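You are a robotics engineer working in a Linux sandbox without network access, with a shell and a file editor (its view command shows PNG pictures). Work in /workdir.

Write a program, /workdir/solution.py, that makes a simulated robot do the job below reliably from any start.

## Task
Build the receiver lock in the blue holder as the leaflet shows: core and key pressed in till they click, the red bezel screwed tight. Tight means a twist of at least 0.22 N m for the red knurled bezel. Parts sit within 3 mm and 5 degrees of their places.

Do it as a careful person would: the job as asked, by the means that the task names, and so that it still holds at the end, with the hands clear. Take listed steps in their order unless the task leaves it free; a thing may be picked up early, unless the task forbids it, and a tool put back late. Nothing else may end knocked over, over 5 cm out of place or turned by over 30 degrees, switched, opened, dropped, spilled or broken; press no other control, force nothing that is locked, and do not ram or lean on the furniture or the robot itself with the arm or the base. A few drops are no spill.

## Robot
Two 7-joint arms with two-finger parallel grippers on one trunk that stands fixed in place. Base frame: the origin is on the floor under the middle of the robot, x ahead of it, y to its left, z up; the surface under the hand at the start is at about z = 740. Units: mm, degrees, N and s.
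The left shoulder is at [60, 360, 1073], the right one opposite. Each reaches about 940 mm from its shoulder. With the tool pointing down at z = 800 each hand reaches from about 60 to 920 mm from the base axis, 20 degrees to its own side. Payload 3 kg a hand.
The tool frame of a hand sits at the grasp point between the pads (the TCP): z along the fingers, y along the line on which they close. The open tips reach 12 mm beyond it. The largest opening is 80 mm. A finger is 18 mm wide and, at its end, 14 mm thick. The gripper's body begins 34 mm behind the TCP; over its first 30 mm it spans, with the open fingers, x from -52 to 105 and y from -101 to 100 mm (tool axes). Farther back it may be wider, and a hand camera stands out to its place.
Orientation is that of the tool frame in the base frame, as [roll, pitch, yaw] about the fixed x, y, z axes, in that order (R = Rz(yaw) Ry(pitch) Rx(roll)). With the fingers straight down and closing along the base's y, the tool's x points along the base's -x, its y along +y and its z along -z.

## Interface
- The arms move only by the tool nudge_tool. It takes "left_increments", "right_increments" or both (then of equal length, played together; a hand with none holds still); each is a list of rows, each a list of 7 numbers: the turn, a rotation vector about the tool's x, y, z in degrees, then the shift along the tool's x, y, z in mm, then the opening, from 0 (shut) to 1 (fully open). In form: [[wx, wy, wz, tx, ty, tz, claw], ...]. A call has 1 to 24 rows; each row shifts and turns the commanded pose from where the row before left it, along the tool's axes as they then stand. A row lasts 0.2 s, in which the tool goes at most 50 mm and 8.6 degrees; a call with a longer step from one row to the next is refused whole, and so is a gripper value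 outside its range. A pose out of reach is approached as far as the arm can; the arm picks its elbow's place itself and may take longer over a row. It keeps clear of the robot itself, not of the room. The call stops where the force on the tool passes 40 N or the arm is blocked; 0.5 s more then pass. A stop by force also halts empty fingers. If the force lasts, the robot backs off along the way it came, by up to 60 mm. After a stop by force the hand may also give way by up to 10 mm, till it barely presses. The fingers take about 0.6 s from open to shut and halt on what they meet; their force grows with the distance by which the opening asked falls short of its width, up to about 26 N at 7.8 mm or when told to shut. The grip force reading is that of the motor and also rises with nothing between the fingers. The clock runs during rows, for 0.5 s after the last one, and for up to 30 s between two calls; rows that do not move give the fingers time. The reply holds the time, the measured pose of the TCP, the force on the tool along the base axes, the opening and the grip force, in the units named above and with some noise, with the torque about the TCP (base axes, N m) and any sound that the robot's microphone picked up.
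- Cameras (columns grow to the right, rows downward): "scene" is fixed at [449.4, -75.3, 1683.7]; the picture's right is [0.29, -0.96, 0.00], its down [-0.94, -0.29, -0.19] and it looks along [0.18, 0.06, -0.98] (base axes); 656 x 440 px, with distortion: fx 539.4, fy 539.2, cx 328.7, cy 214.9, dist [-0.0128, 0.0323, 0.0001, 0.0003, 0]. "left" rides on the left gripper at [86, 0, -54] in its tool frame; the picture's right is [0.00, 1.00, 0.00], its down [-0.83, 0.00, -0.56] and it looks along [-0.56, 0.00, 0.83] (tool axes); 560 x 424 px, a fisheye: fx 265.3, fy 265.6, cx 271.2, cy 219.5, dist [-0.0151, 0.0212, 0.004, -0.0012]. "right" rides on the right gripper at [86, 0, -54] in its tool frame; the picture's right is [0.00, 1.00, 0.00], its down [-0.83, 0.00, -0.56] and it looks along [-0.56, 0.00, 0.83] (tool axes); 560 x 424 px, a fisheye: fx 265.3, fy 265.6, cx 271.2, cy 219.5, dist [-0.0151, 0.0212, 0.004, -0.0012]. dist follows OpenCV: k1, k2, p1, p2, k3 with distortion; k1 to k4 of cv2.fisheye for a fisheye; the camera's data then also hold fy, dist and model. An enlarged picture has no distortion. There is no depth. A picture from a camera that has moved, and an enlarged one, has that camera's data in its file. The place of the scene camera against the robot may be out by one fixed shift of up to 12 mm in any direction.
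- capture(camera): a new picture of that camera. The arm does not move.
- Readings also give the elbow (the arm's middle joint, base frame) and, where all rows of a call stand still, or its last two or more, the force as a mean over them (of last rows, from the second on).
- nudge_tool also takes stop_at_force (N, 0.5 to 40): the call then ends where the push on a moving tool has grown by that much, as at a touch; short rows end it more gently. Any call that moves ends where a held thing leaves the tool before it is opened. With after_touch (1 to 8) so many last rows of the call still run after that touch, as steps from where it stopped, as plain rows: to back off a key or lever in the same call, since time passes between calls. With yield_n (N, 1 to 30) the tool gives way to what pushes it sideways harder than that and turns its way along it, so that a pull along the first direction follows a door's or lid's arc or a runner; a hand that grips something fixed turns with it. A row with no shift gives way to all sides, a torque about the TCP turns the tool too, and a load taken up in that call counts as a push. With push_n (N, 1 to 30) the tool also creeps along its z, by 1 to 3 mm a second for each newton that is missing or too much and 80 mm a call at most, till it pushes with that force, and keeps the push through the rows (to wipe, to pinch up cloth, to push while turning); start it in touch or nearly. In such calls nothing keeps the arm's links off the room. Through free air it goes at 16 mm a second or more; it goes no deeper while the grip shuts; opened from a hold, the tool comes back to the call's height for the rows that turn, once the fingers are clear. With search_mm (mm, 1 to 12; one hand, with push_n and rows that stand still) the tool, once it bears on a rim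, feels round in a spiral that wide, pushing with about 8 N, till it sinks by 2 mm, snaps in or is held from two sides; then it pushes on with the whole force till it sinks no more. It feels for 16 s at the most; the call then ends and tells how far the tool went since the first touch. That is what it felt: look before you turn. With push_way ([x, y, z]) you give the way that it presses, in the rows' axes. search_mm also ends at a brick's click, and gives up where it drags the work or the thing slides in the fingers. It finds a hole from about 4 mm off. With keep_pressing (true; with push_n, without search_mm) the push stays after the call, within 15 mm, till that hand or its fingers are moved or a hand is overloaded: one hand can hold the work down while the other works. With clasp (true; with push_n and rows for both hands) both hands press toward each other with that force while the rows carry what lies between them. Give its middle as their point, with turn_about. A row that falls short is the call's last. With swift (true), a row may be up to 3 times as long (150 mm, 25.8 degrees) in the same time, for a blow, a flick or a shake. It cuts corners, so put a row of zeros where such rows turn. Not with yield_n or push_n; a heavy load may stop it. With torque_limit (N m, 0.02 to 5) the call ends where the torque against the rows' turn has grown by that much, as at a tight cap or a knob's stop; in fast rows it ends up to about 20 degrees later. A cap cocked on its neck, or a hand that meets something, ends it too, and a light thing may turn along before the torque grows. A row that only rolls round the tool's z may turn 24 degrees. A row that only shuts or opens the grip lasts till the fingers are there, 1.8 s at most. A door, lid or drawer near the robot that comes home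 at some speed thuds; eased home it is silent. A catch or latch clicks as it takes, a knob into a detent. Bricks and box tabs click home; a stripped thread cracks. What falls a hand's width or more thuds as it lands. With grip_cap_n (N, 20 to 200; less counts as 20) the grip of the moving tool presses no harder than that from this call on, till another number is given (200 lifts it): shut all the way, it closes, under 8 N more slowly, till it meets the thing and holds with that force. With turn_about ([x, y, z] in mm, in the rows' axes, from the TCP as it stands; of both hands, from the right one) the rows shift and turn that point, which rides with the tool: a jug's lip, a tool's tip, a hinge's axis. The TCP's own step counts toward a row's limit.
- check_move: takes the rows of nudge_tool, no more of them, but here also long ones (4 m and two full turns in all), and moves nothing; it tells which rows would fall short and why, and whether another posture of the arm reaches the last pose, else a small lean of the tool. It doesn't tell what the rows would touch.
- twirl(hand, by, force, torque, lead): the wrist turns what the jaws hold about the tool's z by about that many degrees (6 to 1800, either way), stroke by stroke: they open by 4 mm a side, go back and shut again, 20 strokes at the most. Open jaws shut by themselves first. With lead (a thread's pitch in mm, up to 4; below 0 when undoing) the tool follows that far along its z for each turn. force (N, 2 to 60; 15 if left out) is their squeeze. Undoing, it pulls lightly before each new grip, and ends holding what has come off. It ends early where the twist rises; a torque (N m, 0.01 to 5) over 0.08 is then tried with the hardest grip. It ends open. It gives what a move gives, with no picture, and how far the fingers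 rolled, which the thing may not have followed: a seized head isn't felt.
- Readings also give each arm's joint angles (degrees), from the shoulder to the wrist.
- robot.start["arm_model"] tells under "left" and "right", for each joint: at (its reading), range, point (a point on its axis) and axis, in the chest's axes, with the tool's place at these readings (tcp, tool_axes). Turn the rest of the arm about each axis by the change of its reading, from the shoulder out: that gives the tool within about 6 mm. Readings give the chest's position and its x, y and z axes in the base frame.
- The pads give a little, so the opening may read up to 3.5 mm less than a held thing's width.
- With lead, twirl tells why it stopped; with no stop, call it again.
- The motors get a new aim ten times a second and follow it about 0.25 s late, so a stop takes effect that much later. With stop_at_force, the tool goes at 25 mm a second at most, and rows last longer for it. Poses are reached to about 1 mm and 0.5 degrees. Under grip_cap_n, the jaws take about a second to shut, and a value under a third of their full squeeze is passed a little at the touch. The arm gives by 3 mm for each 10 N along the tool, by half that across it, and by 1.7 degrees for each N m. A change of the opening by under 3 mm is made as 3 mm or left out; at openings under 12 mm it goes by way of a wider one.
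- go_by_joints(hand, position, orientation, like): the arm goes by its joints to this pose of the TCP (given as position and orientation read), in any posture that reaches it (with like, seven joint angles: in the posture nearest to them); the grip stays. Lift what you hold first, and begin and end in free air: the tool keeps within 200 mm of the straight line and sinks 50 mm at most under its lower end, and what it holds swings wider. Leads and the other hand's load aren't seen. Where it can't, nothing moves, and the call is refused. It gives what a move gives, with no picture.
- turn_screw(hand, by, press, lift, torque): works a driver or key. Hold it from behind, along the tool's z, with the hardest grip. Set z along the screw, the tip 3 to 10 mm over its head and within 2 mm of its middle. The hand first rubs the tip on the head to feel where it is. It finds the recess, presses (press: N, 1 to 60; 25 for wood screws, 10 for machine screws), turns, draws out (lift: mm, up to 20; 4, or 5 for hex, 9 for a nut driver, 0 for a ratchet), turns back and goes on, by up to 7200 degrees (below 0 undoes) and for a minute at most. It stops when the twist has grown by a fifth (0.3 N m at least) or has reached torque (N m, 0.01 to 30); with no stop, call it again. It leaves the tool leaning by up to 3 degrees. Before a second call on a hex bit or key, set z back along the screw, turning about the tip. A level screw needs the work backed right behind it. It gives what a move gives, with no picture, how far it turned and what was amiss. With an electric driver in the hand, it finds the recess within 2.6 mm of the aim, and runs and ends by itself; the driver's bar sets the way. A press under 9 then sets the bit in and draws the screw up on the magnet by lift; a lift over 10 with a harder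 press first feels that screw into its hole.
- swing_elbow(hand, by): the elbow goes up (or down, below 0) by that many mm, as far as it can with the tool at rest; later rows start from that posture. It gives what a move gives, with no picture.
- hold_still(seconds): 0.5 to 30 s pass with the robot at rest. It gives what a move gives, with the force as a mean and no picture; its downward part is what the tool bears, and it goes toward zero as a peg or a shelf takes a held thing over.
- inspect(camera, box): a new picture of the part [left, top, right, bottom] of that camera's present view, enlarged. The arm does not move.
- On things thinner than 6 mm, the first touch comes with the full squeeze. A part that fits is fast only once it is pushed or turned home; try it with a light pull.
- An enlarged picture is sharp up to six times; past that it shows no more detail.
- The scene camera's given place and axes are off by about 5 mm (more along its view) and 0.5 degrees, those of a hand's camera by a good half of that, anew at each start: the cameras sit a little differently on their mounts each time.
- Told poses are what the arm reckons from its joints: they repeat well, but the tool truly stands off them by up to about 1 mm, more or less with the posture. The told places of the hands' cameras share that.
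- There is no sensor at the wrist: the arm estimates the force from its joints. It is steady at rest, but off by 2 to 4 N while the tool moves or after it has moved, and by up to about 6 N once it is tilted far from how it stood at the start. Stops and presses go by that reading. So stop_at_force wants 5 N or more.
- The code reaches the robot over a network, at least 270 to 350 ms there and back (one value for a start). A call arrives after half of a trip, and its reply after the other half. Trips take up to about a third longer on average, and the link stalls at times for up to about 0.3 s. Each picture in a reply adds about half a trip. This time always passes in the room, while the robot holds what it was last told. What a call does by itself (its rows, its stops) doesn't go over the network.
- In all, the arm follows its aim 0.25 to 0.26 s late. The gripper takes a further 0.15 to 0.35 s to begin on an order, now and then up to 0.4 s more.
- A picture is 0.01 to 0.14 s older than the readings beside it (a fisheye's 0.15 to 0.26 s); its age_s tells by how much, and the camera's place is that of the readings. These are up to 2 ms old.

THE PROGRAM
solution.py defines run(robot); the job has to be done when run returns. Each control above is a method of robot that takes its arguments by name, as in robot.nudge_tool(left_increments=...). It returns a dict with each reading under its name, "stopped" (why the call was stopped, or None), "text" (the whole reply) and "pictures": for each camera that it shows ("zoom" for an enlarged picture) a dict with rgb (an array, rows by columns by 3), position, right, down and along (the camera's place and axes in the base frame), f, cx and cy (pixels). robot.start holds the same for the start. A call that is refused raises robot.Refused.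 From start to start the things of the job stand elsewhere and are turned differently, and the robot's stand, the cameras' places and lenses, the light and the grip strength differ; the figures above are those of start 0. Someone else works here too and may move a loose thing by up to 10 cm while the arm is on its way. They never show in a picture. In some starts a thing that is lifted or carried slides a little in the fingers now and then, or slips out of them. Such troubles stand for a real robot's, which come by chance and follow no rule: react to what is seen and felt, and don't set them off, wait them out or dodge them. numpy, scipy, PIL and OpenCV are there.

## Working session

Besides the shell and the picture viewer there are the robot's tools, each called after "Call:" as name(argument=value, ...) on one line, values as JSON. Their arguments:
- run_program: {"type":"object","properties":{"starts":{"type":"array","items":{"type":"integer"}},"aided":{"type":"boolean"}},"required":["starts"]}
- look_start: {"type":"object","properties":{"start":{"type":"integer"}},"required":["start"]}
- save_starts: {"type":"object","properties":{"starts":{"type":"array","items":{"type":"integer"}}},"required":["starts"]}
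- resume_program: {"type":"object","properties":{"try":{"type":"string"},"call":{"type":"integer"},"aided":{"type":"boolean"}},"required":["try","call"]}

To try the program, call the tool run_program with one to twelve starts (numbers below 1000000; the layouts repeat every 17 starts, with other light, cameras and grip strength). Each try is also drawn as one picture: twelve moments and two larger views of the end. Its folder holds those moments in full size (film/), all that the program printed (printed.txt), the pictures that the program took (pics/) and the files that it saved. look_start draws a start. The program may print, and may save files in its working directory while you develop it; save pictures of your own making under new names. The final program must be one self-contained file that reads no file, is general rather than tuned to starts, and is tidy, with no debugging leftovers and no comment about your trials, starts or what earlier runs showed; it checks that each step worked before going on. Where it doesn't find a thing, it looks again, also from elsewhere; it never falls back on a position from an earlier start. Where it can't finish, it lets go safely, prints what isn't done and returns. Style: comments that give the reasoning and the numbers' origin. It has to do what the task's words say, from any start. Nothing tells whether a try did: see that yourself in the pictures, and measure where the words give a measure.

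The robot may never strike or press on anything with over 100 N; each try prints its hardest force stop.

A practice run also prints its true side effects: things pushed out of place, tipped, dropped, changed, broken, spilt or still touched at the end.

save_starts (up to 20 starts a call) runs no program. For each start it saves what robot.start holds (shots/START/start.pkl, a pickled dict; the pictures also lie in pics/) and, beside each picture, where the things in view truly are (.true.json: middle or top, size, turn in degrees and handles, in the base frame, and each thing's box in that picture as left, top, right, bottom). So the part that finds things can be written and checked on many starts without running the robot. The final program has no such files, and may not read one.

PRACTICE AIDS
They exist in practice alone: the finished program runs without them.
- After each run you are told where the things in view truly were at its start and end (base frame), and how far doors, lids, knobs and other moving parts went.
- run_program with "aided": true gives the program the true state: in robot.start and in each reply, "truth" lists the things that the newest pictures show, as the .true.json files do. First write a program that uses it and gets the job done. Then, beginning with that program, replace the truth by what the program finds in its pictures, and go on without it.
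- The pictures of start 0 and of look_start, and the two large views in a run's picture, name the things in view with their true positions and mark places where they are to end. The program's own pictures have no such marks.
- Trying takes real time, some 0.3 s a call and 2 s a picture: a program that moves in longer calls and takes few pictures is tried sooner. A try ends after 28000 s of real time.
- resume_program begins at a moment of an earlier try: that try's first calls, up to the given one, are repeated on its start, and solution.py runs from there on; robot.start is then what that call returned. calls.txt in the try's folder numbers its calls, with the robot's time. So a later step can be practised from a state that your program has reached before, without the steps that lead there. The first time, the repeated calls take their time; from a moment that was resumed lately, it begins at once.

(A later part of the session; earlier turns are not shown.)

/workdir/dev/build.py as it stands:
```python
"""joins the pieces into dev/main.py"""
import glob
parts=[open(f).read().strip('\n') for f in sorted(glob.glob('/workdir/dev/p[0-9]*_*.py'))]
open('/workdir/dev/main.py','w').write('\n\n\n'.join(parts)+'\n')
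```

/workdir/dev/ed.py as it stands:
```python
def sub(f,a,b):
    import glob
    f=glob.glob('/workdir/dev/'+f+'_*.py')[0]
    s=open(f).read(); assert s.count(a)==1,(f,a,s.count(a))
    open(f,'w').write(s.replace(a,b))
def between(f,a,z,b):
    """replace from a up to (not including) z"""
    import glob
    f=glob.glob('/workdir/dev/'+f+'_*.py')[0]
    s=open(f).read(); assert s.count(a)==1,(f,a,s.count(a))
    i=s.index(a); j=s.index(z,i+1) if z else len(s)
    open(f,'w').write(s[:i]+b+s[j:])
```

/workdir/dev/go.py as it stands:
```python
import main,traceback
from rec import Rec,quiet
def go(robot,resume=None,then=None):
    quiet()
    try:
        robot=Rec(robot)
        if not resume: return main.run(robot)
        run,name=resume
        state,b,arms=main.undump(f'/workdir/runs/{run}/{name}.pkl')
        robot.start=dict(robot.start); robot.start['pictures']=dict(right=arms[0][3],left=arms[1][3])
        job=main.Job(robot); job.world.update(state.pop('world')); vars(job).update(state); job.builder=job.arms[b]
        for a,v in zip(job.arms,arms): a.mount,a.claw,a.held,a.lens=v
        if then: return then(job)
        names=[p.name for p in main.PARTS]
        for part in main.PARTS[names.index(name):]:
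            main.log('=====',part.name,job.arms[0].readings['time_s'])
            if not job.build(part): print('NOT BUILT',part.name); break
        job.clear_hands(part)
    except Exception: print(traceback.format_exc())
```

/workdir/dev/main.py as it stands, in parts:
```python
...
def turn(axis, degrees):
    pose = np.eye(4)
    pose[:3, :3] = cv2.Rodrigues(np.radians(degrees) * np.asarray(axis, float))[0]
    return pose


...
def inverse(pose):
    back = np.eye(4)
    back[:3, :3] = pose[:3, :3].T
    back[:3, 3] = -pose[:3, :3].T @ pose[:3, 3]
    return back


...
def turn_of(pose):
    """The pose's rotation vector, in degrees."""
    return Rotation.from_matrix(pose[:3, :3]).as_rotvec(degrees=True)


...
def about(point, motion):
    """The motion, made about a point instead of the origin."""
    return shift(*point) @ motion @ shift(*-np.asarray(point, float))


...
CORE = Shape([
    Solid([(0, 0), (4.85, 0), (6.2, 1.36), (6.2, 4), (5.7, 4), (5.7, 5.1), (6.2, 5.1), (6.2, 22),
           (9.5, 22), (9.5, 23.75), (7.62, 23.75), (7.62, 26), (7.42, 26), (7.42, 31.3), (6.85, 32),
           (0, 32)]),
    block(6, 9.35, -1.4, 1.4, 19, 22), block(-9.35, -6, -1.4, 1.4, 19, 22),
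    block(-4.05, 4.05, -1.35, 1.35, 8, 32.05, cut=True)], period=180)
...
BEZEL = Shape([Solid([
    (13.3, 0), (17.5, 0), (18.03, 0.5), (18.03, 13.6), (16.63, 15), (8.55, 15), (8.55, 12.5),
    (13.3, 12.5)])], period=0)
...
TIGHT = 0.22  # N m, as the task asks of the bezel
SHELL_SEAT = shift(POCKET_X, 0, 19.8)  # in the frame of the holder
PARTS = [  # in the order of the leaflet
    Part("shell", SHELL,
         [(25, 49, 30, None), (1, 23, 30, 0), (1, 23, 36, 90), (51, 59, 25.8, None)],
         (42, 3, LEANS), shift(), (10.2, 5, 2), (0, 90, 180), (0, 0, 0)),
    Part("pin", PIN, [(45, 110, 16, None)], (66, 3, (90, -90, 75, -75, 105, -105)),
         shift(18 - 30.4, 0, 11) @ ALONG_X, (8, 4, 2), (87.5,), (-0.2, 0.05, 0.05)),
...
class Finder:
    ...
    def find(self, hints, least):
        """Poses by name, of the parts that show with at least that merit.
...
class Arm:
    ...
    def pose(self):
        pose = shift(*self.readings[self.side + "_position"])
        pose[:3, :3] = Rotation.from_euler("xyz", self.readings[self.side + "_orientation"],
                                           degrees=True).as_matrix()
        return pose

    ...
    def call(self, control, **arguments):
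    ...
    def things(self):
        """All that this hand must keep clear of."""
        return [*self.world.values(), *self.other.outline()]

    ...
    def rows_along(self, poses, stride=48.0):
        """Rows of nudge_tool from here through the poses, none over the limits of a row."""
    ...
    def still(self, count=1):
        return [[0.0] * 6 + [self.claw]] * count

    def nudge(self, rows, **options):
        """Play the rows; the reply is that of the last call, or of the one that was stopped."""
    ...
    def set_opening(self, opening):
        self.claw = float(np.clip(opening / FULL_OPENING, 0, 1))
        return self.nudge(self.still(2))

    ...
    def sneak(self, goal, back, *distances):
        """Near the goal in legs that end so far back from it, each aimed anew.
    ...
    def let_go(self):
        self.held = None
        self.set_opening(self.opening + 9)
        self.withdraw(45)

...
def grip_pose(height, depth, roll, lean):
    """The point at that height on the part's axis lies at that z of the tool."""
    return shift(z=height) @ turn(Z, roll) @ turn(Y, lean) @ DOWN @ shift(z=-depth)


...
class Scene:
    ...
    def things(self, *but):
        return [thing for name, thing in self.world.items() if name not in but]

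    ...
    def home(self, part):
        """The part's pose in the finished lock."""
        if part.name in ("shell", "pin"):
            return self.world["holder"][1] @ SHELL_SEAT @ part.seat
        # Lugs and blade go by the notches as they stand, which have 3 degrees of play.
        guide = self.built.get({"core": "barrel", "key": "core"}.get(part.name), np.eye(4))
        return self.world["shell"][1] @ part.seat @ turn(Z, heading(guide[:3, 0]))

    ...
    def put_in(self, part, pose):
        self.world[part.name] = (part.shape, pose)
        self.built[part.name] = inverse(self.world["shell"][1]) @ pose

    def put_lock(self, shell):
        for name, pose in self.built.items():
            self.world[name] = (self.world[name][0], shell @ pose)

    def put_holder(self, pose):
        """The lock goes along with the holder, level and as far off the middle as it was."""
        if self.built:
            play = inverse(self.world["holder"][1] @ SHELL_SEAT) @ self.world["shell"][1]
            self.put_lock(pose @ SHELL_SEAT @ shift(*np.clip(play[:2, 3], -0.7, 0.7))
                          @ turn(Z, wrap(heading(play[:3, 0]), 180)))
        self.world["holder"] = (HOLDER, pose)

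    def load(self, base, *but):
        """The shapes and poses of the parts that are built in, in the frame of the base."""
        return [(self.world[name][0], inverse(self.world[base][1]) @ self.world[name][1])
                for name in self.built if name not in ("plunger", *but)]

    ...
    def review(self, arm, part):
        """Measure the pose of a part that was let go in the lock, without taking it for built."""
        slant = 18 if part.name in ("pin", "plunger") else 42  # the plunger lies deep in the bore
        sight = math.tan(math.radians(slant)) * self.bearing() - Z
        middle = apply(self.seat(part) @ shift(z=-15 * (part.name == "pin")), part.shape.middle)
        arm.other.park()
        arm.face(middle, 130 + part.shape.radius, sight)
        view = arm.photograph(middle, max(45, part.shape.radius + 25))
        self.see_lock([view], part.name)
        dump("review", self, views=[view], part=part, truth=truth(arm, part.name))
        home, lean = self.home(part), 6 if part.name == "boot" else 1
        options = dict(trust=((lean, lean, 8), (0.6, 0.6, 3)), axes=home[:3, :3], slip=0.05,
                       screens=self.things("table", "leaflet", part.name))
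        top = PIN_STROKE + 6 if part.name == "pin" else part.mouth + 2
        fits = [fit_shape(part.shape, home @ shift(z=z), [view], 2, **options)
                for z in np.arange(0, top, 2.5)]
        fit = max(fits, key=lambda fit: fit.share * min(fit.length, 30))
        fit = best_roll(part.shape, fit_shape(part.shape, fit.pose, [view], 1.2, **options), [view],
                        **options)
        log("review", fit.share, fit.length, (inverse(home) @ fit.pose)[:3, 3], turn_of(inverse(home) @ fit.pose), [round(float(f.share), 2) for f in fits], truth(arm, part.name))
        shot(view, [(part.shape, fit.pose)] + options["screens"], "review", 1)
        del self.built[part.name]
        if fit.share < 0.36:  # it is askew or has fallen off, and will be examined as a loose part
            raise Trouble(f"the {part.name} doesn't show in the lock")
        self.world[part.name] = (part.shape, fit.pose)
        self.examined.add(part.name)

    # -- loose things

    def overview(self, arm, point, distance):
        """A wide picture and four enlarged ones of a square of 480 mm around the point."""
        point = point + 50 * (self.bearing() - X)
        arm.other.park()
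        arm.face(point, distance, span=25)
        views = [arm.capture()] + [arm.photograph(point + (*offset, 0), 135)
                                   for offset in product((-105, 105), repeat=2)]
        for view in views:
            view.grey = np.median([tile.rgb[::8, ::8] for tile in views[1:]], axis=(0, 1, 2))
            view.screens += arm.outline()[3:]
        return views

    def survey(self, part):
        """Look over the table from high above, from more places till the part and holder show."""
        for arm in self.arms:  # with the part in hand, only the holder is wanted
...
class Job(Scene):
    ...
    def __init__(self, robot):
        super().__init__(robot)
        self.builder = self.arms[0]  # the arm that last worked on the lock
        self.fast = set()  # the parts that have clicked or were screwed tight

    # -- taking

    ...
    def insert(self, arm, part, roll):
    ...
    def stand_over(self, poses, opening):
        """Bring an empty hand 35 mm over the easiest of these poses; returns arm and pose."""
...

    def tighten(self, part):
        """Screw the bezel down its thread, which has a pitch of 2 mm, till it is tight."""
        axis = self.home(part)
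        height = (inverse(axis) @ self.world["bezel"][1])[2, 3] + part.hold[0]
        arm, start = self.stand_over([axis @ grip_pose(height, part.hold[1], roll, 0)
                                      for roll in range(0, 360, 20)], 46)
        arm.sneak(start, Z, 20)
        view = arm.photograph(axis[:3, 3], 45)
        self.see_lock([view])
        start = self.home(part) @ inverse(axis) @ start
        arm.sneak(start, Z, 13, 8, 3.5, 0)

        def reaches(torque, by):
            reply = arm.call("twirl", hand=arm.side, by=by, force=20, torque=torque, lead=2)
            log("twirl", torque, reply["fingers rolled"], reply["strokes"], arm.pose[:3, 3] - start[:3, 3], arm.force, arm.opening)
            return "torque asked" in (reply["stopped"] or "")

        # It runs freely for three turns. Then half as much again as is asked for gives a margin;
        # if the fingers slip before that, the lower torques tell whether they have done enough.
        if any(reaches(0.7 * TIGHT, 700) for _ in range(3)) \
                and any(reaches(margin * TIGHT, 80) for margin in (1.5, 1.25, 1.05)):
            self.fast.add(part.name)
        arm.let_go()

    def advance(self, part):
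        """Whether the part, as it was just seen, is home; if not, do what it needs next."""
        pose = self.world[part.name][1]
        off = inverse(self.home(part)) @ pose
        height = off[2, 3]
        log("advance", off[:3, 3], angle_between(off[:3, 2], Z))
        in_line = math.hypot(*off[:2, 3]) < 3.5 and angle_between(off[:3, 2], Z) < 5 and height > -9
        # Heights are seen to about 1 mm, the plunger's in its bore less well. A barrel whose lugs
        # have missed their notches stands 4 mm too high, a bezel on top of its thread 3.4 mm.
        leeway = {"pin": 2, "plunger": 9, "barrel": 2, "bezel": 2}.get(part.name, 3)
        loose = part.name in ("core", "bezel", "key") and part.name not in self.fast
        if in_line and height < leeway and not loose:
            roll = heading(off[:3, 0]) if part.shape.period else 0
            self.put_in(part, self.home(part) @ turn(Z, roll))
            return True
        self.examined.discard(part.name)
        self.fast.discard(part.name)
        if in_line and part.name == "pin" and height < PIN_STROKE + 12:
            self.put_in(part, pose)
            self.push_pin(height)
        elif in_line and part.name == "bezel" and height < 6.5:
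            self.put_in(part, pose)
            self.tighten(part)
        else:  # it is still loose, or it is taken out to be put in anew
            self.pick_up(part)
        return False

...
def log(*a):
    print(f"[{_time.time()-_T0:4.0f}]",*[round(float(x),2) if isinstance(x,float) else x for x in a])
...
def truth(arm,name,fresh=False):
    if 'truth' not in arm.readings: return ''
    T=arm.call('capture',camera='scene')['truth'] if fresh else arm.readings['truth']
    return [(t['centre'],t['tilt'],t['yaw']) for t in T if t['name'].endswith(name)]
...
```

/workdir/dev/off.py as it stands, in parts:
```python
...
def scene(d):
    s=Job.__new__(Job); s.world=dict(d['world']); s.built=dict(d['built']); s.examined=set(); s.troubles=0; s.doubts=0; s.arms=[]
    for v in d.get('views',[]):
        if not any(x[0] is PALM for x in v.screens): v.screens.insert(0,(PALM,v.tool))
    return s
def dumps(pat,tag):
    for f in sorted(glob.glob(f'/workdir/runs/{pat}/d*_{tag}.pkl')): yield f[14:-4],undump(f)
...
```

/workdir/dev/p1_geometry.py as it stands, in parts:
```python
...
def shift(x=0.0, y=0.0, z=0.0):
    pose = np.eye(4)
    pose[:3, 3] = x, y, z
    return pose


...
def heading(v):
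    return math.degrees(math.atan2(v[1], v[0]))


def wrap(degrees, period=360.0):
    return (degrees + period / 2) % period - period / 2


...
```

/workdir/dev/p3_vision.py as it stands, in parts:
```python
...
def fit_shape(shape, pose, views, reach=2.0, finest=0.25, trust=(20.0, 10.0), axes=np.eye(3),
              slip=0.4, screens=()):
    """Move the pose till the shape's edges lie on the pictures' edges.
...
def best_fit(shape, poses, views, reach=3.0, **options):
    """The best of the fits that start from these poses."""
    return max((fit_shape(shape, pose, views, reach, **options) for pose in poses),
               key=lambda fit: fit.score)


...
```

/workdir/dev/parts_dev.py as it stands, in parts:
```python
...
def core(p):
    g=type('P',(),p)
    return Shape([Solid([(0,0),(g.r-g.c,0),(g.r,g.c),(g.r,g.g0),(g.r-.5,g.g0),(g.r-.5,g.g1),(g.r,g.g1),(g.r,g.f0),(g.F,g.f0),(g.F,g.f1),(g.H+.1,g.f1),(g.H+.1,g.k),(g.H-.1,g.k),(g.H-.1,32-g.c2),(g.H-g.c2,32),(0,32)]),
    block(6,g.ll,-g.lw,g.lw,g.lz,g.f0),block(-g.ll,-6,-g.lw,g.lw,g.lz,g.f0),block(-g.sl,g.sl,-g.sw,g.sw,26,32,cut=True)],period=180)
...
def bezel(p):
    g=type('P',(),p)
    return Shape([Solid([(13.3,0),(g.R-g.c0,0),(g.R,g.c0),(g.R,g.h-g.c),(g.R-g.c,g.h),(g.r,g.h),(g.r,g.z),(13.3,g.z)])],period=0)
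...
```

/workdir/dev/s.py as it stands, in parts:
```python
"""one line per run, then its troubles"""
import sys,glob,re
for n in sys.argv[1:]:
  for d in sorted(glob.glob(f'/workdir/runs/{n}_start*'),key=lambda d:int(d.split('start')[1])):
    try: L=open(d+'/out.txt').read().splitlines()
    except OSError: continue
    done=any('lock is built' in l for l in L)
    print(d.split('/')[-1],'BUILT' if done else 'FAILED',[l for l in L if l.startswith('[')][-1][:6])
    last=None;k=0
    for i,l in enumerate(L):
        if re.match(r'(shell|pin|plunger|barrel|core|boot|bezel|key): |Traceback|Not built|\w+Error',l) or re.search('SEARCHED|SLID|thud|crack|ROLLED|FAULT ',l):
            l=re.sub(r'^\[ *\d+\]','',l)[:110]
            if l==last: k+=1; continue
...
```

```bash
cd /workdir; grep -E "T0|T1|turned|press|review|advance" runs/034_start51/out.txt | sed "s/'//g" | cut -c1-230
```

```text
[ 786] advance [  76.63 -227.84  -54.95] 3.2
[ 877] press 858.2 [-0.9 -0.2  4.1] 0
[ 882] press 856.3 [-0.1  0.6  4.1] 0
[ 887] press 854.8 [-0.4  0.7  3.9] 0
[ 892] press 853.6 [-0.9 -0.1  3.5] 1
[ 897] press 853.6 [-1.8 -0.2  6.2] 1
[ 901] press 853.6 [-2.6 -0.7  8.1] 1
[ 907] press 853.6 [-3.7 -1.5 11.7] 1
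[ 907] pressed [0.25 0.16 1.  ] [-3.7 -1.5 11.7]
[ 913] T0 {holder: (-170.0, 756.0), shell: (10.0, 790.0), barrel: (8.0, 807.0), core: (-175.0, 814.0), key: (-169.0, 832.0), bezel: (-161.0, 817.0)}
[ 920] turned 1.5 [0.0, 0.07, -0.18] [-2.3  1.4  6.5] None {holder: (-170.0, 756.0), shell: (10.0, 790.0), barrel: (8.0, 807.0), core: (-174.0, 814.0), key: (-168.0, 832.0), bezel: (-160.0, 817.0)}
[ 927] turned 2.9 [-0.37, 0.0, -0.2] [-2.7  2.1  6.9] None {holder: (-170.0, 756.0), shell: (10.0, 790.0), barrel: (8.0, 807.0), core: (-173.0, 814.0), key: (-166.0, 832.0), bezel: (-159.0, 817.0)}
[ 934] turned 4.4 [-0.19, -0.03, -0.24] [-2.7  3.7  6.9] None {holder: (-170.0, 756.0), shell: (10.0, 790.0), barrel: (9.0, 807.0), core: (-171.0, 814.0), key: (-165.0, 833.0), bezel: (-158.0, 817.0)}
[ 942] turned 5.9 [-0.33, -0.12, -0.03] [-2.4  2.7  9.3] None {holder: (-170.0, 756.0), shell: (10.0, 790.0), barrel: (9.0, 807.0), core: (-170.0, 814.0), key: (-163.0, 832.0), bezel: (-157.0, 817.0)}
[ 949] turned 7.4 [-0.24, 0.08, -0.03] [-2.5  2.2  7.6] None {holder: (-170.0, 756.0), shell: (10.0, 790.0), barrel: (9.0, 807.0), core: (-169.0, 814.0), key: (-162.0, 832.0), bezel: (-155.0, 817.0)}
[ 956] turned 9.0 [-0.04, -0.09, -0.18] [-1.8  2.   5.6] None {holder: (-170.0, 756.0), shell: (10.0, 790.0), barrel: (9.0, 807.0), core: (-167.0, 814.0), key: (-160.0, 832.0), bezel: (-154.0, 817.0)}
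[ 965] turned 10.2 [-0.13, 0.04, -0.2] [-2.3  0.5  7.8] None {holder: (-170.0, 756.0), shell: (10.0, 790.0), barrel: (10.0, 807.0), core: (-166.0, 814.0), key: (-159.0, 832.0), bezel: (-153.0, 817.0)}
[ 974] turned 11.6 [-0.2, 0.2, -0.38] [-1.8  0.7  7.6] None {holder: (-170.0, 756.0), shell: (11.0, 790.0), barrel: (11.0, 807.0), core: (-165.0, 814.0), key: (-158.0, 832.0), bezel: (-153.0, 817.0)}
[ 984] turned 13.3 [-0.09, 0.28, -0.26] [-1.7  2.   6.8] None {holder: (-170.0, 756.0), shell: (11.0, 790.0), barrel: (12.0, 807.0), core: (-163.0, 814.0), key: (-156.0, 832.0), bezel: (-151.0, 817.0)}
[ 993] turned 14.6 [-0.15, 0.16, -0.34] [-1.1  1.5  8.3] None {holder: (-170.0, 756.0), shell: (11.0, 790.0), barrel: (13.0, 807.0), core: (-162.0, 814.0), key: (-155.0, 832.0), bezel: (-150.0, 817.0)}
[1002] turned 13.5 [-0.14, 0.2, -0.21] [-1.3  2.   7.3] None {holder: (-170.0, 756.0), shell: (11.0, 790.0), barrel: (13.0, 807.0), core: (-163.0, 814.0), key: (-156.0, 832.0), bezel: (-151.0, 817.0)}
[1009] turned 12.2 [-0.1, 0.36, -0.11] [-0.3  2.2  6.3] None {holder: (-170.0, 756.0), shell: (11.0, 790.0), barrel: (13.0, 807.0), core: (-163.0, 814.0), key: (-157.0, 833.0), bezel: (-151.0, 817.0)}
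[1016] turned 10.6 [-0.07, 0.22, -0.11] [-0.2  2.1  7.6] None {holder: (-170.0, 756.0), shell: (11.0, 790.0), barrel: (13.0, 807.0), core: (-164.0, 814.0), key: (-159.0, 832.0), bezel: (-151.0, 817.0)}
[1024] turned 9.0 [-0.01, 0.21, -0.01] [-0.7  2.9  7. ] None {holder: (-170.0, 756.0), shell: (11.0, 790.0), barrel: (13.0, 807.0), core: (-164.0, 814.0), key: (-160.0, 832.0), bezel: (-151.0, 817.0)}
[1030] turned 7.6 [-0.13, 0.15, -0.19] [-0.4  2.1  5.8] None {holder: (-170.0, 756.0), shell: (11.0, 790.0), barrel: (12.0, 807.0), core: (-164.0, 814.0), key: (-162.0, 832.0), bezel: (-151.0, 817.0)}
[1038] turned 6.19 [-0.12, 0.07, -0.27] [-1.5  3.3  7.2] None {holder: (-170.0, 756.0), shell: (11.0, 790.0), barrel: (12.0, 807.0), core: (-165.0, 814.0), key: (-163.0, 832.0), bezel: (-152.0, 817.0)}
[1045] T1 {holder: (-170.0, 756.0), shell: (11.0, 790.0), barrel: (12.0, 807.0), core: (-165.0, 814.0), key: (-163.0, 833.0), bezel: (-151.0, 817.0)}
[1049] review 0.54 115.83 [ 0.59 -0.58  1.36] [-0.98 -0.66  4.65] [0.53, 0.53, 0.53, 0.26, 0.11, 0.11, 0.12, 0.13, 0.12, 0.13, 0.13] [([690.0, -116.0, 833.0], 1, -163.0)]
    s010_review c77
[1049] advance [ 0.59 -0.58  1.36] 1.19
```

```bash
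cd /workdir
cat > dev/x8.py <<'E'
"""turn the tight bezel back and forth; what does it take, and what follows?"""
import main,sys
from main import *
from go import go as _go
def state(r):
    T={t['name'].split()[-1]:t for t in r['truth']}
    return {p:T[p]['yaw'] for p in('holder','shell','barrel','core','boot','bezel') if p in T}
def then(job):
    part=PARTS[6]; axis=job.home(part)
    arm,start=job.stand_over([axis@grip_pose(part.hold[0],part.hold[1],roll,0) for roll in range(0,360,20)],46)
    arm.sneak(start,Z,20,13,8,3.5,0); arm.set_opening(0); p0=arm.pose
    def torque(): return np.mean([arm.call('hold_still',seconds=0.5)[arm.side+'_ft_torque'][2] for _ in range(12)])
    log('T0',torque(),arm.opening,arm.squeeze,state(arm.call('capture',camera=arm.side)))
    for step in [2]*14+[-2]*17:
        goal=about(axis[:3,3],turn(Z,step))@arm.pose
        r=arm.nudge(arm.rows_along([goal])+arm.still(2))
        log('turned',turn_of(arm.pose@inverse(p0))[2],torque(),r.get('heard'),state(r))
    arm.let_go(); log('T1',state(arm.call('capture',camera=arm.side)))
def go(robot,run): _go(robot,resume=(run,'key'),then=then)
E
cat > solution.py <<'E'
import sys; sys.path.insert(0,'/workdir/dev')
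from x8 import go
def run(robot):
    go(robot,'027_start51')
E
cd dev; python3 - <<'E'
import pickle
for run in ('027_start51','027_start55','028_start54','028_start60','027_start58','028_start53'):
    f=open(f'/workdir/runs/{run}/log.pkl','rb'); print(run)
    while True:
        try: n,k,o=pickle.load(f)
        except EOFError: break
        if n=='twirl':
            T={t['name'].split()[-1]:t for t in o['truth']}
            print('  ',k['torque'],o['fingers rolled'],{p:T[p]['yaw'] for p in('holder','shell','barrel','core','boot','bezel') if p in T},T['bezel']['foot_top_z'], o['text'][o['text'].find('chest axes'):][60:400].replace('\n',' | '))
E
```

```text
027_start51
   0.154 700.0 {'holder': -170.0, 'shell': 8.0, 'barrel': 8.0, 'core': -171.0, 'boot': -34.0, 'bezel': -99.0} [811.0, 826.0] 0]] | fingers rolled: 700.0 | strokes: 5
   0.154 358.0 {'holder': -170.0, 'shell': 9.0, 'barrel': 7.0, 'core': -176.0, 'boot': -33.0, 'bezel': -123.0} [810.0, 825.0] 0]] | fingers rolled: 358.0 | strokes: 5 | stopped: the twist at the wrist rose to the torque asked for
   0.33 29.0 {'holder': -170.0, 'shell': 10.0, 'barrel': 7.0, 'core': -177.0, 'boot': -32.0, 'bezel': -161.0} [810.0, 825.0] 0]] | fingers rolled: 29.0 | strokes: 2 | stopped: the twist at the wrist rose to the torque asked for
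027_start55
   0.154 700.0 {'holder': 18.0, 'shell': -163.0, 'barrel': 17.0, 'core': -165.0, 'boot': -179.0, 'bezel': 121.0} [811.0, 826.0] 0]] | fingers rolled: 700.0 | strokes: 6
   0.154 355.0 {'holder': 18.0, 'shell': -161.0, 'barrel': 17.0, 'core': -166.0, 'boot': -178.0, 'bezel': 94.0} [810.0, 825.0] 0]] | fingers rolled: 355.0 | strokes: 5 | stopped: the twist at the wrist rose to the torque asked for
   0.33 21.0 {'holder': 18.0, 'shell': -163.0, 'barrel': 15.0, 'core': -169.0, 'boot': -179.0, 'bezel': 73.0} [810.0, 825.0] 0]] | fingers rolled: 21.0 | strokes: 2 | stopped: the twist at the wrist rose to the torque asked for
028_start54
   0.154 700.0 {'holder': -53.0, 'shell': 126.0, 'barrel': 126.0, 'core': 127.0, 'boot': -121.0, 'bezel': -96.0} [811.0, 826.0] 0]] | fingers rolled: 700.0 | strokes: 5
   0.154 352.0 {'holder': -53.0, 'shell': 127.0, 'barrel': 127.0, 'core': 124.0, 'boot': -119.0, 'bezel': -121.0} [810.0, 825.0] 0]] | fingers rolled: 352.0 | strokes: 5 | stopped: the twist at the wrist rose to the torque asked for
   0.33 11.0 {'holder': -53.0, 'shell': 126.0, 'barrel': 125.0, 'core': 121.0, 'boot': -120.0, 'bezel': -142.0} [810.0, 825.0] 0]] | fingers rolled: 11.0 | strokes: 2 | stopped: the twist at the wrist rose to the torque asked for
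028_start60
   0.154 700.0 {'holder': 16.0, 'shell': 14.0, 'barrel': -166.0, 'core': -165.0, 'boot': 149.0, 'bezel': -162.0} [811.0, 826.0] 0]] | fingers rolled: 700.0 | strokes: 5
   0.154 340.0 {'holder': 16.0, 'shell': 17.0, 'barrel': -164.0, 'core': -167.0, 'boot': 151.0, 'bezel': 172.0} [810.0, 825.0] 0]] | fingers rolled: 340.0 | strokes: 4 | stopped: the twist at the wrist rose to the torque asked for
   0.33 32.0 {'holder': 16.0, 'shell': 17.0, 'barrel': -165.0, 'core': -169.0, 'boot': 151.0, 'bezel': 149.0} [810.0, 825.0] 0]] | fingers rolled: 32.0 | strokes: 2 | stopped: the twist at the wrist rose to the torque asked for
027_start58
   0.154 700.0 {'holder': 44.0, 'shell': 42.0, 'barrel': 43.0, 'core': 43.0, 'boot': 72.0, 'bezel': -83.0} [811.0, 826.0] 0]] | fingers rolled: 700.0 | strokes: 6
   0.154 432.0 {'holder': 44.0, 'shell': 45.0, 'barrel': 44.0, 'core': 40.0, 'boot': 74.0, 'bezel': -165.0} [810.0, 825.0] 0]] | fingers rolled: 432.0 | strokes: 5 | stopped: the twist at the wrist rose to the torque asked for
   0.33 11.0 {'holder': 44.0, 'shell': 45.0, 'barrel': 44.0, 'core': 40.0, 'boot': 74.0, 'bezel': 173.0} [810.0, 825.0] 0]] | fingers rolled: 11.0 | strokes: 2 | stopped: the twist at the wrist rose to the torque asked for
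028_start53
   0.154 700.0 {'holder': 90.0, 'shell': -91.0, 'barrel': -90.0, 'core': 89.0, 'boot': 62.0, 'bezel': 100.0} [811.0, 826.0] 0]] | fingers rolled: 700.0 | strokes: 6
   0.154 354.0 {'holder': 90.0, 'shell': -90.0, 'barrel': -90.0, 'core': 87.0, 'boot': 63.0, 'bezel': 65.0} [810.0, 825.0] 0]] | fingers rolled: 354.0 | strokes: 5 | stopped: the twist at the wrist rose to the torque asked for
   0.33 12.0 {'holder': 90.0, 'shell': -90.0, 'barrel': -91.0, 'core': 85.0, 'boot': 64.0, 'bezel': 44.0} [810.0, 825.0] 0]] | fingers rolled: 12.0 | strokes: 2 | stopped: the twist at the wrist rose to the torque asked for
```

Call:
resume_program(try="027_start51", call=338, aided=true)

```text
start 51: the program ran to its end; ended at 1297 s after 427 calls; force stops 0; side effects: none; picture: runs/035_start51/film.png
truly, at the start (base frame, mm): blue lock holder middle [632.0, -125.0, 756.0], turned -170.0 degrees; chrome lock shell middle [692.0, 272.0, 779.0], turned -14.0 degrees; long steel pin middle [725.0, 163.0, 765.0], turned -5.0 degrees; dark plunger middle [779.0, 163.0, 750.0], turned -93.0 degrees; brass barrel middle [635.0, 104.0, 762.0], turned -9.0 degrees; rubber boot middle [603.0, 270.0, 762.0], turned -8.0 degrees; black faced core middle [609.0, 67.0, 758.0], turned -22.0 degrees; red knurled bezel middle [582.0, 164.0, 756.0], turned -95.0 degrees; orange key middle [577.0, 94.0, 775.0], turned -95.0 degrees; receiver parts board middle [647.0, 163.0, 752.0], turned -95.0 degrees; receiver lock leaflet middle [910.0, -45.0, 873.0], turned -90.0 degrees
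truly, at the end (base frame, mm): blue lock holder middle [632.0, -125.0, 756.0], turned -170.0 degrees; chrome lock shell middle [688.0, -116.0, 790.0], turned 8.0 degrees; long steel pin middle [636.0, -125.0, 771.0], turned -82.0 degrees; rubber boot middle [688.0, -116.0, 797.0], turned -34.0 degrees; black faced core middle [688.0, -116.0, 814.0], turned -178.0 degrees; red knurled bezel middle [688.0, -116.0, 817.0], turned -164.0 degrees; orange key middle [577.0, 94.0, 775.0], turned -95.0 degrees; receiver lock leaflet middle [910.0, -45.0, 873.0], turned -90.0 degrees; receiver parts board middle [647.0, 163.0, 752.0], turned -95.0 degrees
```

```bash
cd /workdir; grep -E "T0|T1|turned|Trace|Error" runs/035_start51/out.txt | sed "s/'//g" | cut -c1-200
```

```text
[  64] T0 -0.09 35.1 28.8 {holder: -170.0, shell: 10.0, core: -176.0, boot: -32.0, bezel: -161.0}
[ 118] turned 1.9 -0.23 None {holder: -170.0, shell: 11.0, core: -174.0, boot: -31.0, bezel: -159.0}
[ 164] turned 3.8 -0.25 None {holder: -170.0, shell: 11.0, core: -174.0, boot: -31.0, bezel: -159.0}
[ 213] turned 5.9 -0.16 None {holder: -170.0, shell: 11.0, core: -172.0, boot: -31.0, bezel: -157.0}
[ 264] turned 7.5 -0.3 None {holder: -170.0, shell: 11.0, core: -172.0, boot: -31.0, bezel: -156.0}
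[ 313] turned 9.6 -0.26 None {holder: -170.0, shell: 11.0, core: -171.0, boot: -31.0, bezel: -156.0}
[ 362] turned 11.7 -0.27 None {holder: -170.0, shell: 11.0, core: -171.0, boot: -31.0, bezel: -155.0}
[ 412] turned 13.5 -0.28 None {holder: -170.0, shell: 11.0, core: -171.0, boot: -31.0, bezel: -155.0}
[ 464] turned 15.9 -0.15 None {holder: -170.0, shell: 11.0, core: -170.0, boot: -31.0, bezel: -155.0}
[ 516] turned 18.0 -0.2 None {holder: -170.0, shell: 11.0, core: -169.0, boot: -31.0, bezel: -153.0}
[ 569] turned 20.0 -0.1 None {holder: -170.0, shell: 11.0, core: -167.0, boot: -31.0, bezel: -151.0}
[ 621] turned 22.0 -0.22 None {holder: -170.0, shell: 11.0, core: -167.0, boot: -31.0, bezel: -151.0}
[ 672] turned 24.0 -0.32 None {holder: -170.0, shell: 11.0, core: -167.0, boot: -31.0, bezel: -150.0}
[ 724] turned 26.0 -0.19 None {holder: -170.0, shell: 11.0, core: -167.0, boot: -31.0, bezel: -150.0}
[ 779] turned 28.0 -0.1 None {holder: -170.0, shell: 11.0, core: -167.0, boot: -31.0, bezel: -150.0}
[ 831] turned 26.3 -0.15 None {holder: -170.0, shell: 9.0, core: -169.0, boot: -33.0, bezel: -153.0}
[ 881] turned 24.8 -0.02 None {holder: -170.0, shell: 8.0, core: -170.0, boot: -34.0, bezel: -154.0}
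[ 931] turned 22.9 -0.18 None {holder: -170.0, shell: 8.0, core: -171.0, boot: -34.0, bezel: -155.0}
[ 980] turned 21.0 0.02 None {holder: -170.0, shell: 8.0, core: -171.0, boot: -34.0, bezel: -155.0}
[1033] turned 18.5 -0.04 None {holder: -170.0, shell: 8.0, core: -172.0, boot: -34.0, bezel: -157.0}
[1085] turned 16.7 -0.04 None {holder: -170.0, shell: 8.0, core: -172.0, boot: -34.0, bezel: -157.0}
[1140] turned 14.2 -0.14 None {holder: -170.0, shell: 8.0, core: -174.0, boot: -34.0, bezel: -159.0}
[1193] turned 12.2 -0.11 None {holder: -170.0, shell: 8.0, core: -176.0, boot: -34.0, bezel: -161.0}
[1248] turned 10.2 -0.15 None {holder: -170.0, shell: 8.0, core: -177.0, boot: -34.0, bezel: -162.0}
[1299] turned 8.6 0.04 None {holder: -170.0, shell: 8.0, core: -178.0, boot: -34.0, bezel: -163.0}
[1346] turned 6.8 0.19 None {holder: -170.0, shell: 8.0, core: -178.0, boot: -34.0, bezel: -163.0}
[1397] turned 4.3 -0.0 None {holder: -170.0, shell: 8.0, core: -178.0, boot: -34.0, bezel: -164.0}
[1446] turned 2.3 -0.13 None {holder: -170.0, shell: 8.0, core: -178.0, boot: -34.0, bezel: -164.0}
[1494] turned 0.6 0.08 None {holder: -170.0, shell: 8.0, core: -178.0, boot: -34.0, bezel: -164.0}
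[1543] turned -1.4 -0.05 None {holder: -170.0, shell: 8.0, core: -178.0, boot: -34.0, bezel: -164.0}
[1592] turned -3.5 -0.06 None {holder: -170.0, shell: 8.0, core: -178.0, boot: -34.0, bezel: -164.0}
[1641] turned -5.9 -0.27 None {holder: -170.0, shell: 8.0, core: -178.0, boot: -34.0, bezel: -164.0}
[1645] T1 {holder: -170.0, shell: 8.0, core: -178.0, boot: -34.0, bezel: -164.0}
```

```bash
cd /workdir/dev
grep -n "def best_roll" -A22 p3_vision.py; grep -n "^def fit_shape" -A62 p3_vision.py; cat > t49.py <<'E'
from off import *
import pickle
def w(a): return (a+90)%180-90
def truths(run):
    f=open(f'/workdir/runs/{run}/log.pkl','rb'); out=None
    while True:
        try: n,k,o=pickle.load(f)
        except EOFError: return out
        if n=='twirl':
            T={t['name'].split()[-1]:t for t in o['truth']}
            if 'core' in T: out=T['core']['yaw']
for run in sorted(glob.glob('/workdir/runs/02[78]_start*')):
    run=run.split('/')[-1]
    ds=[d for n,d in dumps(run,'review') if d['part'].name=='bezel']
    if not ds: continue
    d=ds[-1]; j=scene(d); true=truths(run); view=d['views'][0]
    pose=j.world['core'][1]; shell=heading(j.world['shell'][1][:3,0])
    screens=[(BEZEL,j.home(PARTS[6]))]+j.things('table','leaflet','core','bezel')
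    base=j.world['shell'][1]@PARTS[4].seat
    fits=[fit_shape(CORE,base@turn(Z,a),[view],0.8,trust=((.5,.5,8),(.6,.6,1)),slip=0.05,screens=screens) for a in (-8,-4,0,4,8)]
    f=max(fits,key=lambda f:f.score)
    print(run,'true',round(w(true-shell),1),'fit',round(w(heading(f.pose[:3,0])-shell),1),round(f.share,2),round(f.length),[round(w(heading(x.pose[:3,0])-shell),1) for x in fits],flush=True)
E
timeout 560 python3 t49.py
```

```text
267:def best_roll(shape, fit, views, **options):
268-    """The fit, or a clearly better one at another roll about the shape's axis.
269-
270-    The lugs of barrel and core are too small to draw a fit round from afar. Where they show,
271-    the right roll scores 10 to 40 more than others; where they don't, all are within 3.
272-    """
273-    if shape not in (BARREL, CORE):
274-        return fit
275-    rolled = best_fit(shape, [fit.pose @ turn(Z, roll) for roll in range(0, 180, 15)], views, 1.2,
276-                      **options)
277-    if rolled.score > fit.score + 4: log("ROLLED", rolled.score, fit.score, turn_of(inverse(fit.pose) @ rolled.pose))
278-    return rolled if rolled.score > fit.score + 4 else fit
115:def fit_shape(shape, pose, views, reach=2.0, finest=0.25, trust=(20.0, 10.0), axes=np.eye(3),
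116-              slip=0.4, screens=()):
117-    """Move the pose till the shape's edges lie on the pictures' edges.
118-
119-    The search narrows from reach to finest (mm). trust says how far the given pose may be
120-    out, in degrees and mm, each as one number or as one for each of the axes. Every view may
121-    slip by about so many mm, since the arm's true place is off by that, differently each time.
122-    """
123-    first, count = pose, len(views)
124-    spread = np.concatenate([np.radians(np.broadcast_to(trust[0], 3)),
125-                             np.broadcast_to(trust[1], 3)])
126-    to_axes = np.kron(np.eye(2), axes.T) / spread[:, None]
127-    slips = np.zeros((count, 3))
128-    rounds = max(1, math.ceil(math.log(reach / finest) / math.log(1.5)) + 1)
129-    for k, width in enumerate([*np.geomspace(reach, finest, rounds), finest, finest]):
130-        if k % 3 == 0:
131-            shown = [view.edges_of(shape, pose, screens) for view in views]
132-        middle = apply(pose, shape.middle)
133-        blocks, gaps, merits, lengths = [], [], [], []
134-        for n, (view, (points, directions)) in enumerate(zip(views, shown)):
135-            if len(points) < 5:
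136-                continue
137-            points = apply(pose, points)
138-            ways, gap, merit, length = view.match(points + slips[n], directions @ pose[:3, :3].T,
139-                                                  width)
140-            rows = np.zeros((len(points), 6 + 3 * count))
141-            rows[:, :3], rows[:, 3:6] = np.cross(points - middle, ways), ways
142-            rows[:, 6 + 3 * n:9 + 3 * n] = ways
143-            blocks.append(rows), gaps.append(gap), merits.append(merit), lengths.append(length)
144-        if not blocks:
145-            return Fit(first)
146-        rows, gaps = np.vstack(blocks), np.concatenate(gaps)
147-        merits, lengths = np.concatenate(merits), np.concatenate(lengths)
148-        drift = np.concatenate([np.radians(turn_of(pose @ inverse(first))),
149-                                middle - apply(first, shape.middle)])
150-        prior = np.eye(6 + 3 * count) / slip ** 2
151-        prior[:6, :6] = to_axes.T @ to_axes
152-        pull = -prior @ np.concatenate([drift, slips.ravel()])
153-        step = np.zeros(len(prior))
154-        for _ in range(3):
155-            misfit = (gaps - rows @ step) / (0.5 * width)
156-            weights = merits * lengths / (1 + misfit ** 2) / width ** 2
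157-            weight = rows.T @ (rows * weights[:, None])
158-            step = np.linalg.solve(weight + prior, rows.T @ (weights * gaps) + pull)
159-        pose = about(middle, twist(step[:6])) @ pose
160-        slips += step[6:].reshape(count, 3)
161-    return Fit(pose, merits @ lengths / lengths.sum(), shape.spacing * lengths.sum(),
162-               weight[:6, :6], slips)
163-
164-
165-@cache
166-def template(shape, tilt, roll):
167-    """Edge points, their headings and the length that each stands for, on the search's grid.
168-
169-    The shape is rolled about its z, tilted about x and seen down the z axis from 250 mm.
170-    Edges that lie side by side within a cell of the grid count once.
171-    """
172-    attitude = turn(X, tilt) @ turn(Z, roll) @ shift(*-shape.middle)
173-    points, directions = shape.edges_from(apply(inverse(attitude), 250 * Z))
174-    points, ahead = (apply(attitude, p) for p in (points, points + directions))
175-    points, ahead = (p[:, :2] / (1 - p[:, 2:] / 250) for p in (points, ahead))
176-    ways = ahead - points
177-    lengths, ways = shape.spacing * np.linalg.norm(ways, axis=1), unit(ways)
027_start47 true -5.6 fit -4.8 0.59 158 [-5.3, -4.8, -4.3, -3.8, 2.4]
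027_start50 true -3.2 fit -4.1 0.67 157 [-4.2, -4.1, -3.9, -3.8, -3.7]
027_start51 true -4.3 fit -4.3 0.56 161 [-4.3, -4.1, -3.9, -3.6, -3.3]
027_start52 true -5.0 fit -6.2 0.61 157 [-6.2, -5.8, -5.4, -4.6, 4.3]
027_start55 true -6.8 fit -5.3 0.58 152 [-6.0, -5.6, -5.3, -4.8, 5.8]
027_start56 true -7.3 fit -7.1 0.62 157 [-7.3, -7.1, -6.9, -3.4, 6.5]
027_start58 true -3.3 fit -3.4 0.63 153 [-3.4, -3.0, -2.7, -2.4, -1.9]
027_start59 true -0.9 fit 1.5 0.55 152 [-2.0, -1.1, -0.2, 0.7, 1.5]
028_start53 true -2.8 fit -2.0 0.59 158 [-2.7, -2.4, -2.0, -1.5, -0.9]
028_start54 true -4.9 fit -5.8 0.67 148 [-5.8, -5.5, -5.2, -4.8, -4.2]
028_start57 true -3.5 fit -3.4 0.62 158 [-3.4, -2.6, -1.9, -1.5, 0.7]
028_start60 true -4.8 fit -4.5 0.61 150 [-4.8, -4.5, -4.2, -4.0, -3.5]
028_start61 true -4.8 fit -5.9 0.64 155 [-5.9, -5.6, -5.3, -4.9, -3.9]
028_start63 true -4.9 fit -4.8 0.59 151 [-5.8, -5.5, -5.1, -4.8, -4.3]
028_start64 true -6.0 fit -5.2 0.63 167 [-5.6, -5.5, -5.3, -5.2, -5.0]
```

```bash
cd /workdir/dev; grep -n "^def best_fit" -A16 p3_vision.py; grep -n "^def wrap" -A4 p1_geometry.py; python3 - <<'E'
from ed import *
sub('p7','''            self.put_lock(pose @ SHELL_SEAT @ shift(*np.clip(play[:2, 3], -0.7, 0.7))
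                          @ turn(Z, wrap(heading(play[:3, 0]), 180)))''','''            self.put_lock(pose @ SHELL_SEAT @ shift(*np.clip(play[:2, 3], -0.7, 0.7))
                          @ turn(Z, np.clip(wrap(heading(play[:3, 0]), 180), -2, 2)))''')
sub('p7','''        self.world[part.name] = (part.shape, fit.pose)
        self.examined.add(part.name)

    # -- loose things
''','''        self.world[part.name] = (part.shape, fit.pose)
        self.examined.add(part.name)
        if part.name == "bezel":
            self.see_keyway(view)

    def see_keyway(self, view):
        """Measure, to about a degree, how the core is turned; its keyway shows in the bezel."""
        old = self.world["core"][1]
        options = dict(trust=((0.5, 0.5, 8), (0.6, 0.6, 1)), slip=0.05,
                       screens=self.things("table", "leaflet", "core"))
        fit = best_fit(CORE, [old @ turn(Z, roll) for roll in (-6, -2, 2, 6)], [view], 0.8, **options)
        fit = fit_shape(CORE, fit.pose, [view], 0.6, **options)
        log("keyway", fit.share, wrap(heading((inverse(self.world["holder"][1]) @ fit.pose)[:3, 0]), 180), [(n, truth(self.arms[0], n)) for n in ("holder", "shell", "core", "bezel")])
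        if fit.share > 0.35:
            self.built["core"] = self.built["core"] @ turn(Z, turn_of(inverse(old) @ fit.pose)[2])
            self.put_lock(self.world["shell"][1])

    # -- loose things
''')
sub('p8','''        self.fast = set()  # the parts that have clicked or were screwed tight
''','''        self.fast = set()  # the parts that have clicked or were screwed tight
        self.turns_back = 0  # how often the core was set straight
''')
sub('p8','''    def tighten(self, part):
        """Screw the bezel down its thread, which has a pitch of 2 mm, till it is tight."""
        axis''','''    def reach_for_bezel(self, part):
        """Bring open fingers around the bezel where it sits on the lock; returns the arm."""
        axis''')
sub('p8','''        start = self.home(part) @ inverse(axis) @ start
        arm.sneak(start, Z, 13, 8, 3.5, 0)

        def reaches''','''        arm.sneak(self.home(part) @ inverse(axis) @ start, Z, 13, 8, 3.5, 0)
        return arm

    def tighten(self, part):
        """Screw the bezel down its thread, which has a pitch of 2 mm, till it is tight."""
        arm = self.reach_for_bezel(part)

        def reaches''')
sub('p8','arm.pose[:3, 3] - start[:3, 3], arm.force, arm.opening)','arm.force, arm.opening)')
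sub('p8','''    def advance(self, part):''','''    def straighten(self, part):
        """Turn the core back if it stands askew; returns whether that was called for.

        Tightening takes barrel and core to the end of their lugs' play, 6 degrees in all. Core and
        tight bezel turn as one at 0.1 N m; the limit on the torque keeps the bezel from loosening.
        """
        askew = wrap(heading((inverse(self.world["holder"][1]) @ self.world["core"][1])[:3, 0]), 180)
        if abs(askew) < 2.2 or self.turns_back == 4:
            return False
        self.turns_back += 1
        arm = self.reach_for_bezel(part)
        arm.set_opening(0)
        # The tool's z points down. A fifth more makes up for the give of the pads.
        rows = arm.rows_along([arm.pose @ turn(Z, step * askew / 5) for step in range(1, 7)])
        arm.nudge(rows + arm.still(), torque_limit=0.85 * TIGHT)
        log("straightened", askew, arm.opening, arm.force)
        arm.let_go()
        return True

    def advance(self, part):''')
sub('p8','''            self.put_in(part, self.home(part) @ turn(Z, roll))
            return True
''','''            self.put_in(part, self.home(part) @ turn(Z, roll))
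            return not (part.name == "bezel" and self.straighten(part))
''')
E
python3 build.py; python3 strip.py /tmp/s.py; sed -i 's/^    pose=j.world\[.core.\]\[1\].*/    j.world["bezel"]=(BEZEL,j.home(PARTS[6])); j.see_lock([view],"bezel"); j.arms=[type("A",(),{"readings":{}})]; j.see_keyway(view); print(run,round(w(true-heading(j.world["holder"][1][:3,0])),1),np.round(LOG[-1][1:3],2),round(w(heading(j.world["core"][1][:3,0])-heading(j.world["holder"][1][:3,0])),1),flush=True); continue/' t49.py; timeout 560 python3 t49.py
```

```text
261:def best_fit(shape, poses, views, reach=3.0, **options):
262-    """The best of the fits that start from these poses."""
263-    return max((fit_shape(shape, pose, views, reach, **options) for pose in poses),
264-               key=lambda fit: fit.score)
265-
266-
267-def best_roll(shape, fit, views, **options):
268-    """The fit, or a clearly better one at another roll about the shape's axis.
269-
270-    The lugs of barrel and core are too small to draw a fit round from afar. Where they show,
271-    the right roll scores 10 to 40 more than others; where they don't, all are within 3.
272-    """
273-    if shape not in (BARREL, CORE):
274-        return fit
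275-    rolled = best_fit(shape, [fit.pose @ turn(Z, roll) for roll in range(0, 180, 15)], views, 1.2,
276-                      **options)
277-    if rolled.score > fit.score + 4: log("ROLLED", rolled.score, fit.score, turn_of(inverse(fit.pose) @ rolled.pose))
82:def wrap(degrees, period=360.0):
83-    return (degrees + period / 2) % period - period / 2
84-
85-
86-def about(point, motion):
2373 lines; long: [1758, 2263]
027_start47 -6.7 [ 0.61 -6.17] -6.2
027_start50 6.3 [0.69 5.4 ] 5.4
027_start51 -8.5 [ 0.6  -8.42] -8.4
027_start52 -2.5 [ 0.62 -3.52] -3.5
027_start55 -8.1 [ 0.57 -6.95] -6.9
027_start56 -8.5 [ 0.6  -8.34] -8.3
027_start58 -3.9 [ 0.64 -3.56] -3.6
027_start59 -3.5 [ 0.58 -2.79] -2.8
028_start53 -1.9 [ 0.63 -1.28] -1.3
028_start54 -6.0 [ 0.68 -6.77] -6.8
028_start57 -3.8 [ 0.63 -3.29] -3.3
028_start60 -3.6 [ 0.64 -3.35] -3.4
028_start61 -4.3 [ 0.71 -5.18] -5.2
028_start63 -2.6 [ 0.65 -3.3 ] -3.3
028_start64 -3.7 [ 0.64 -3.14] -3.1
```

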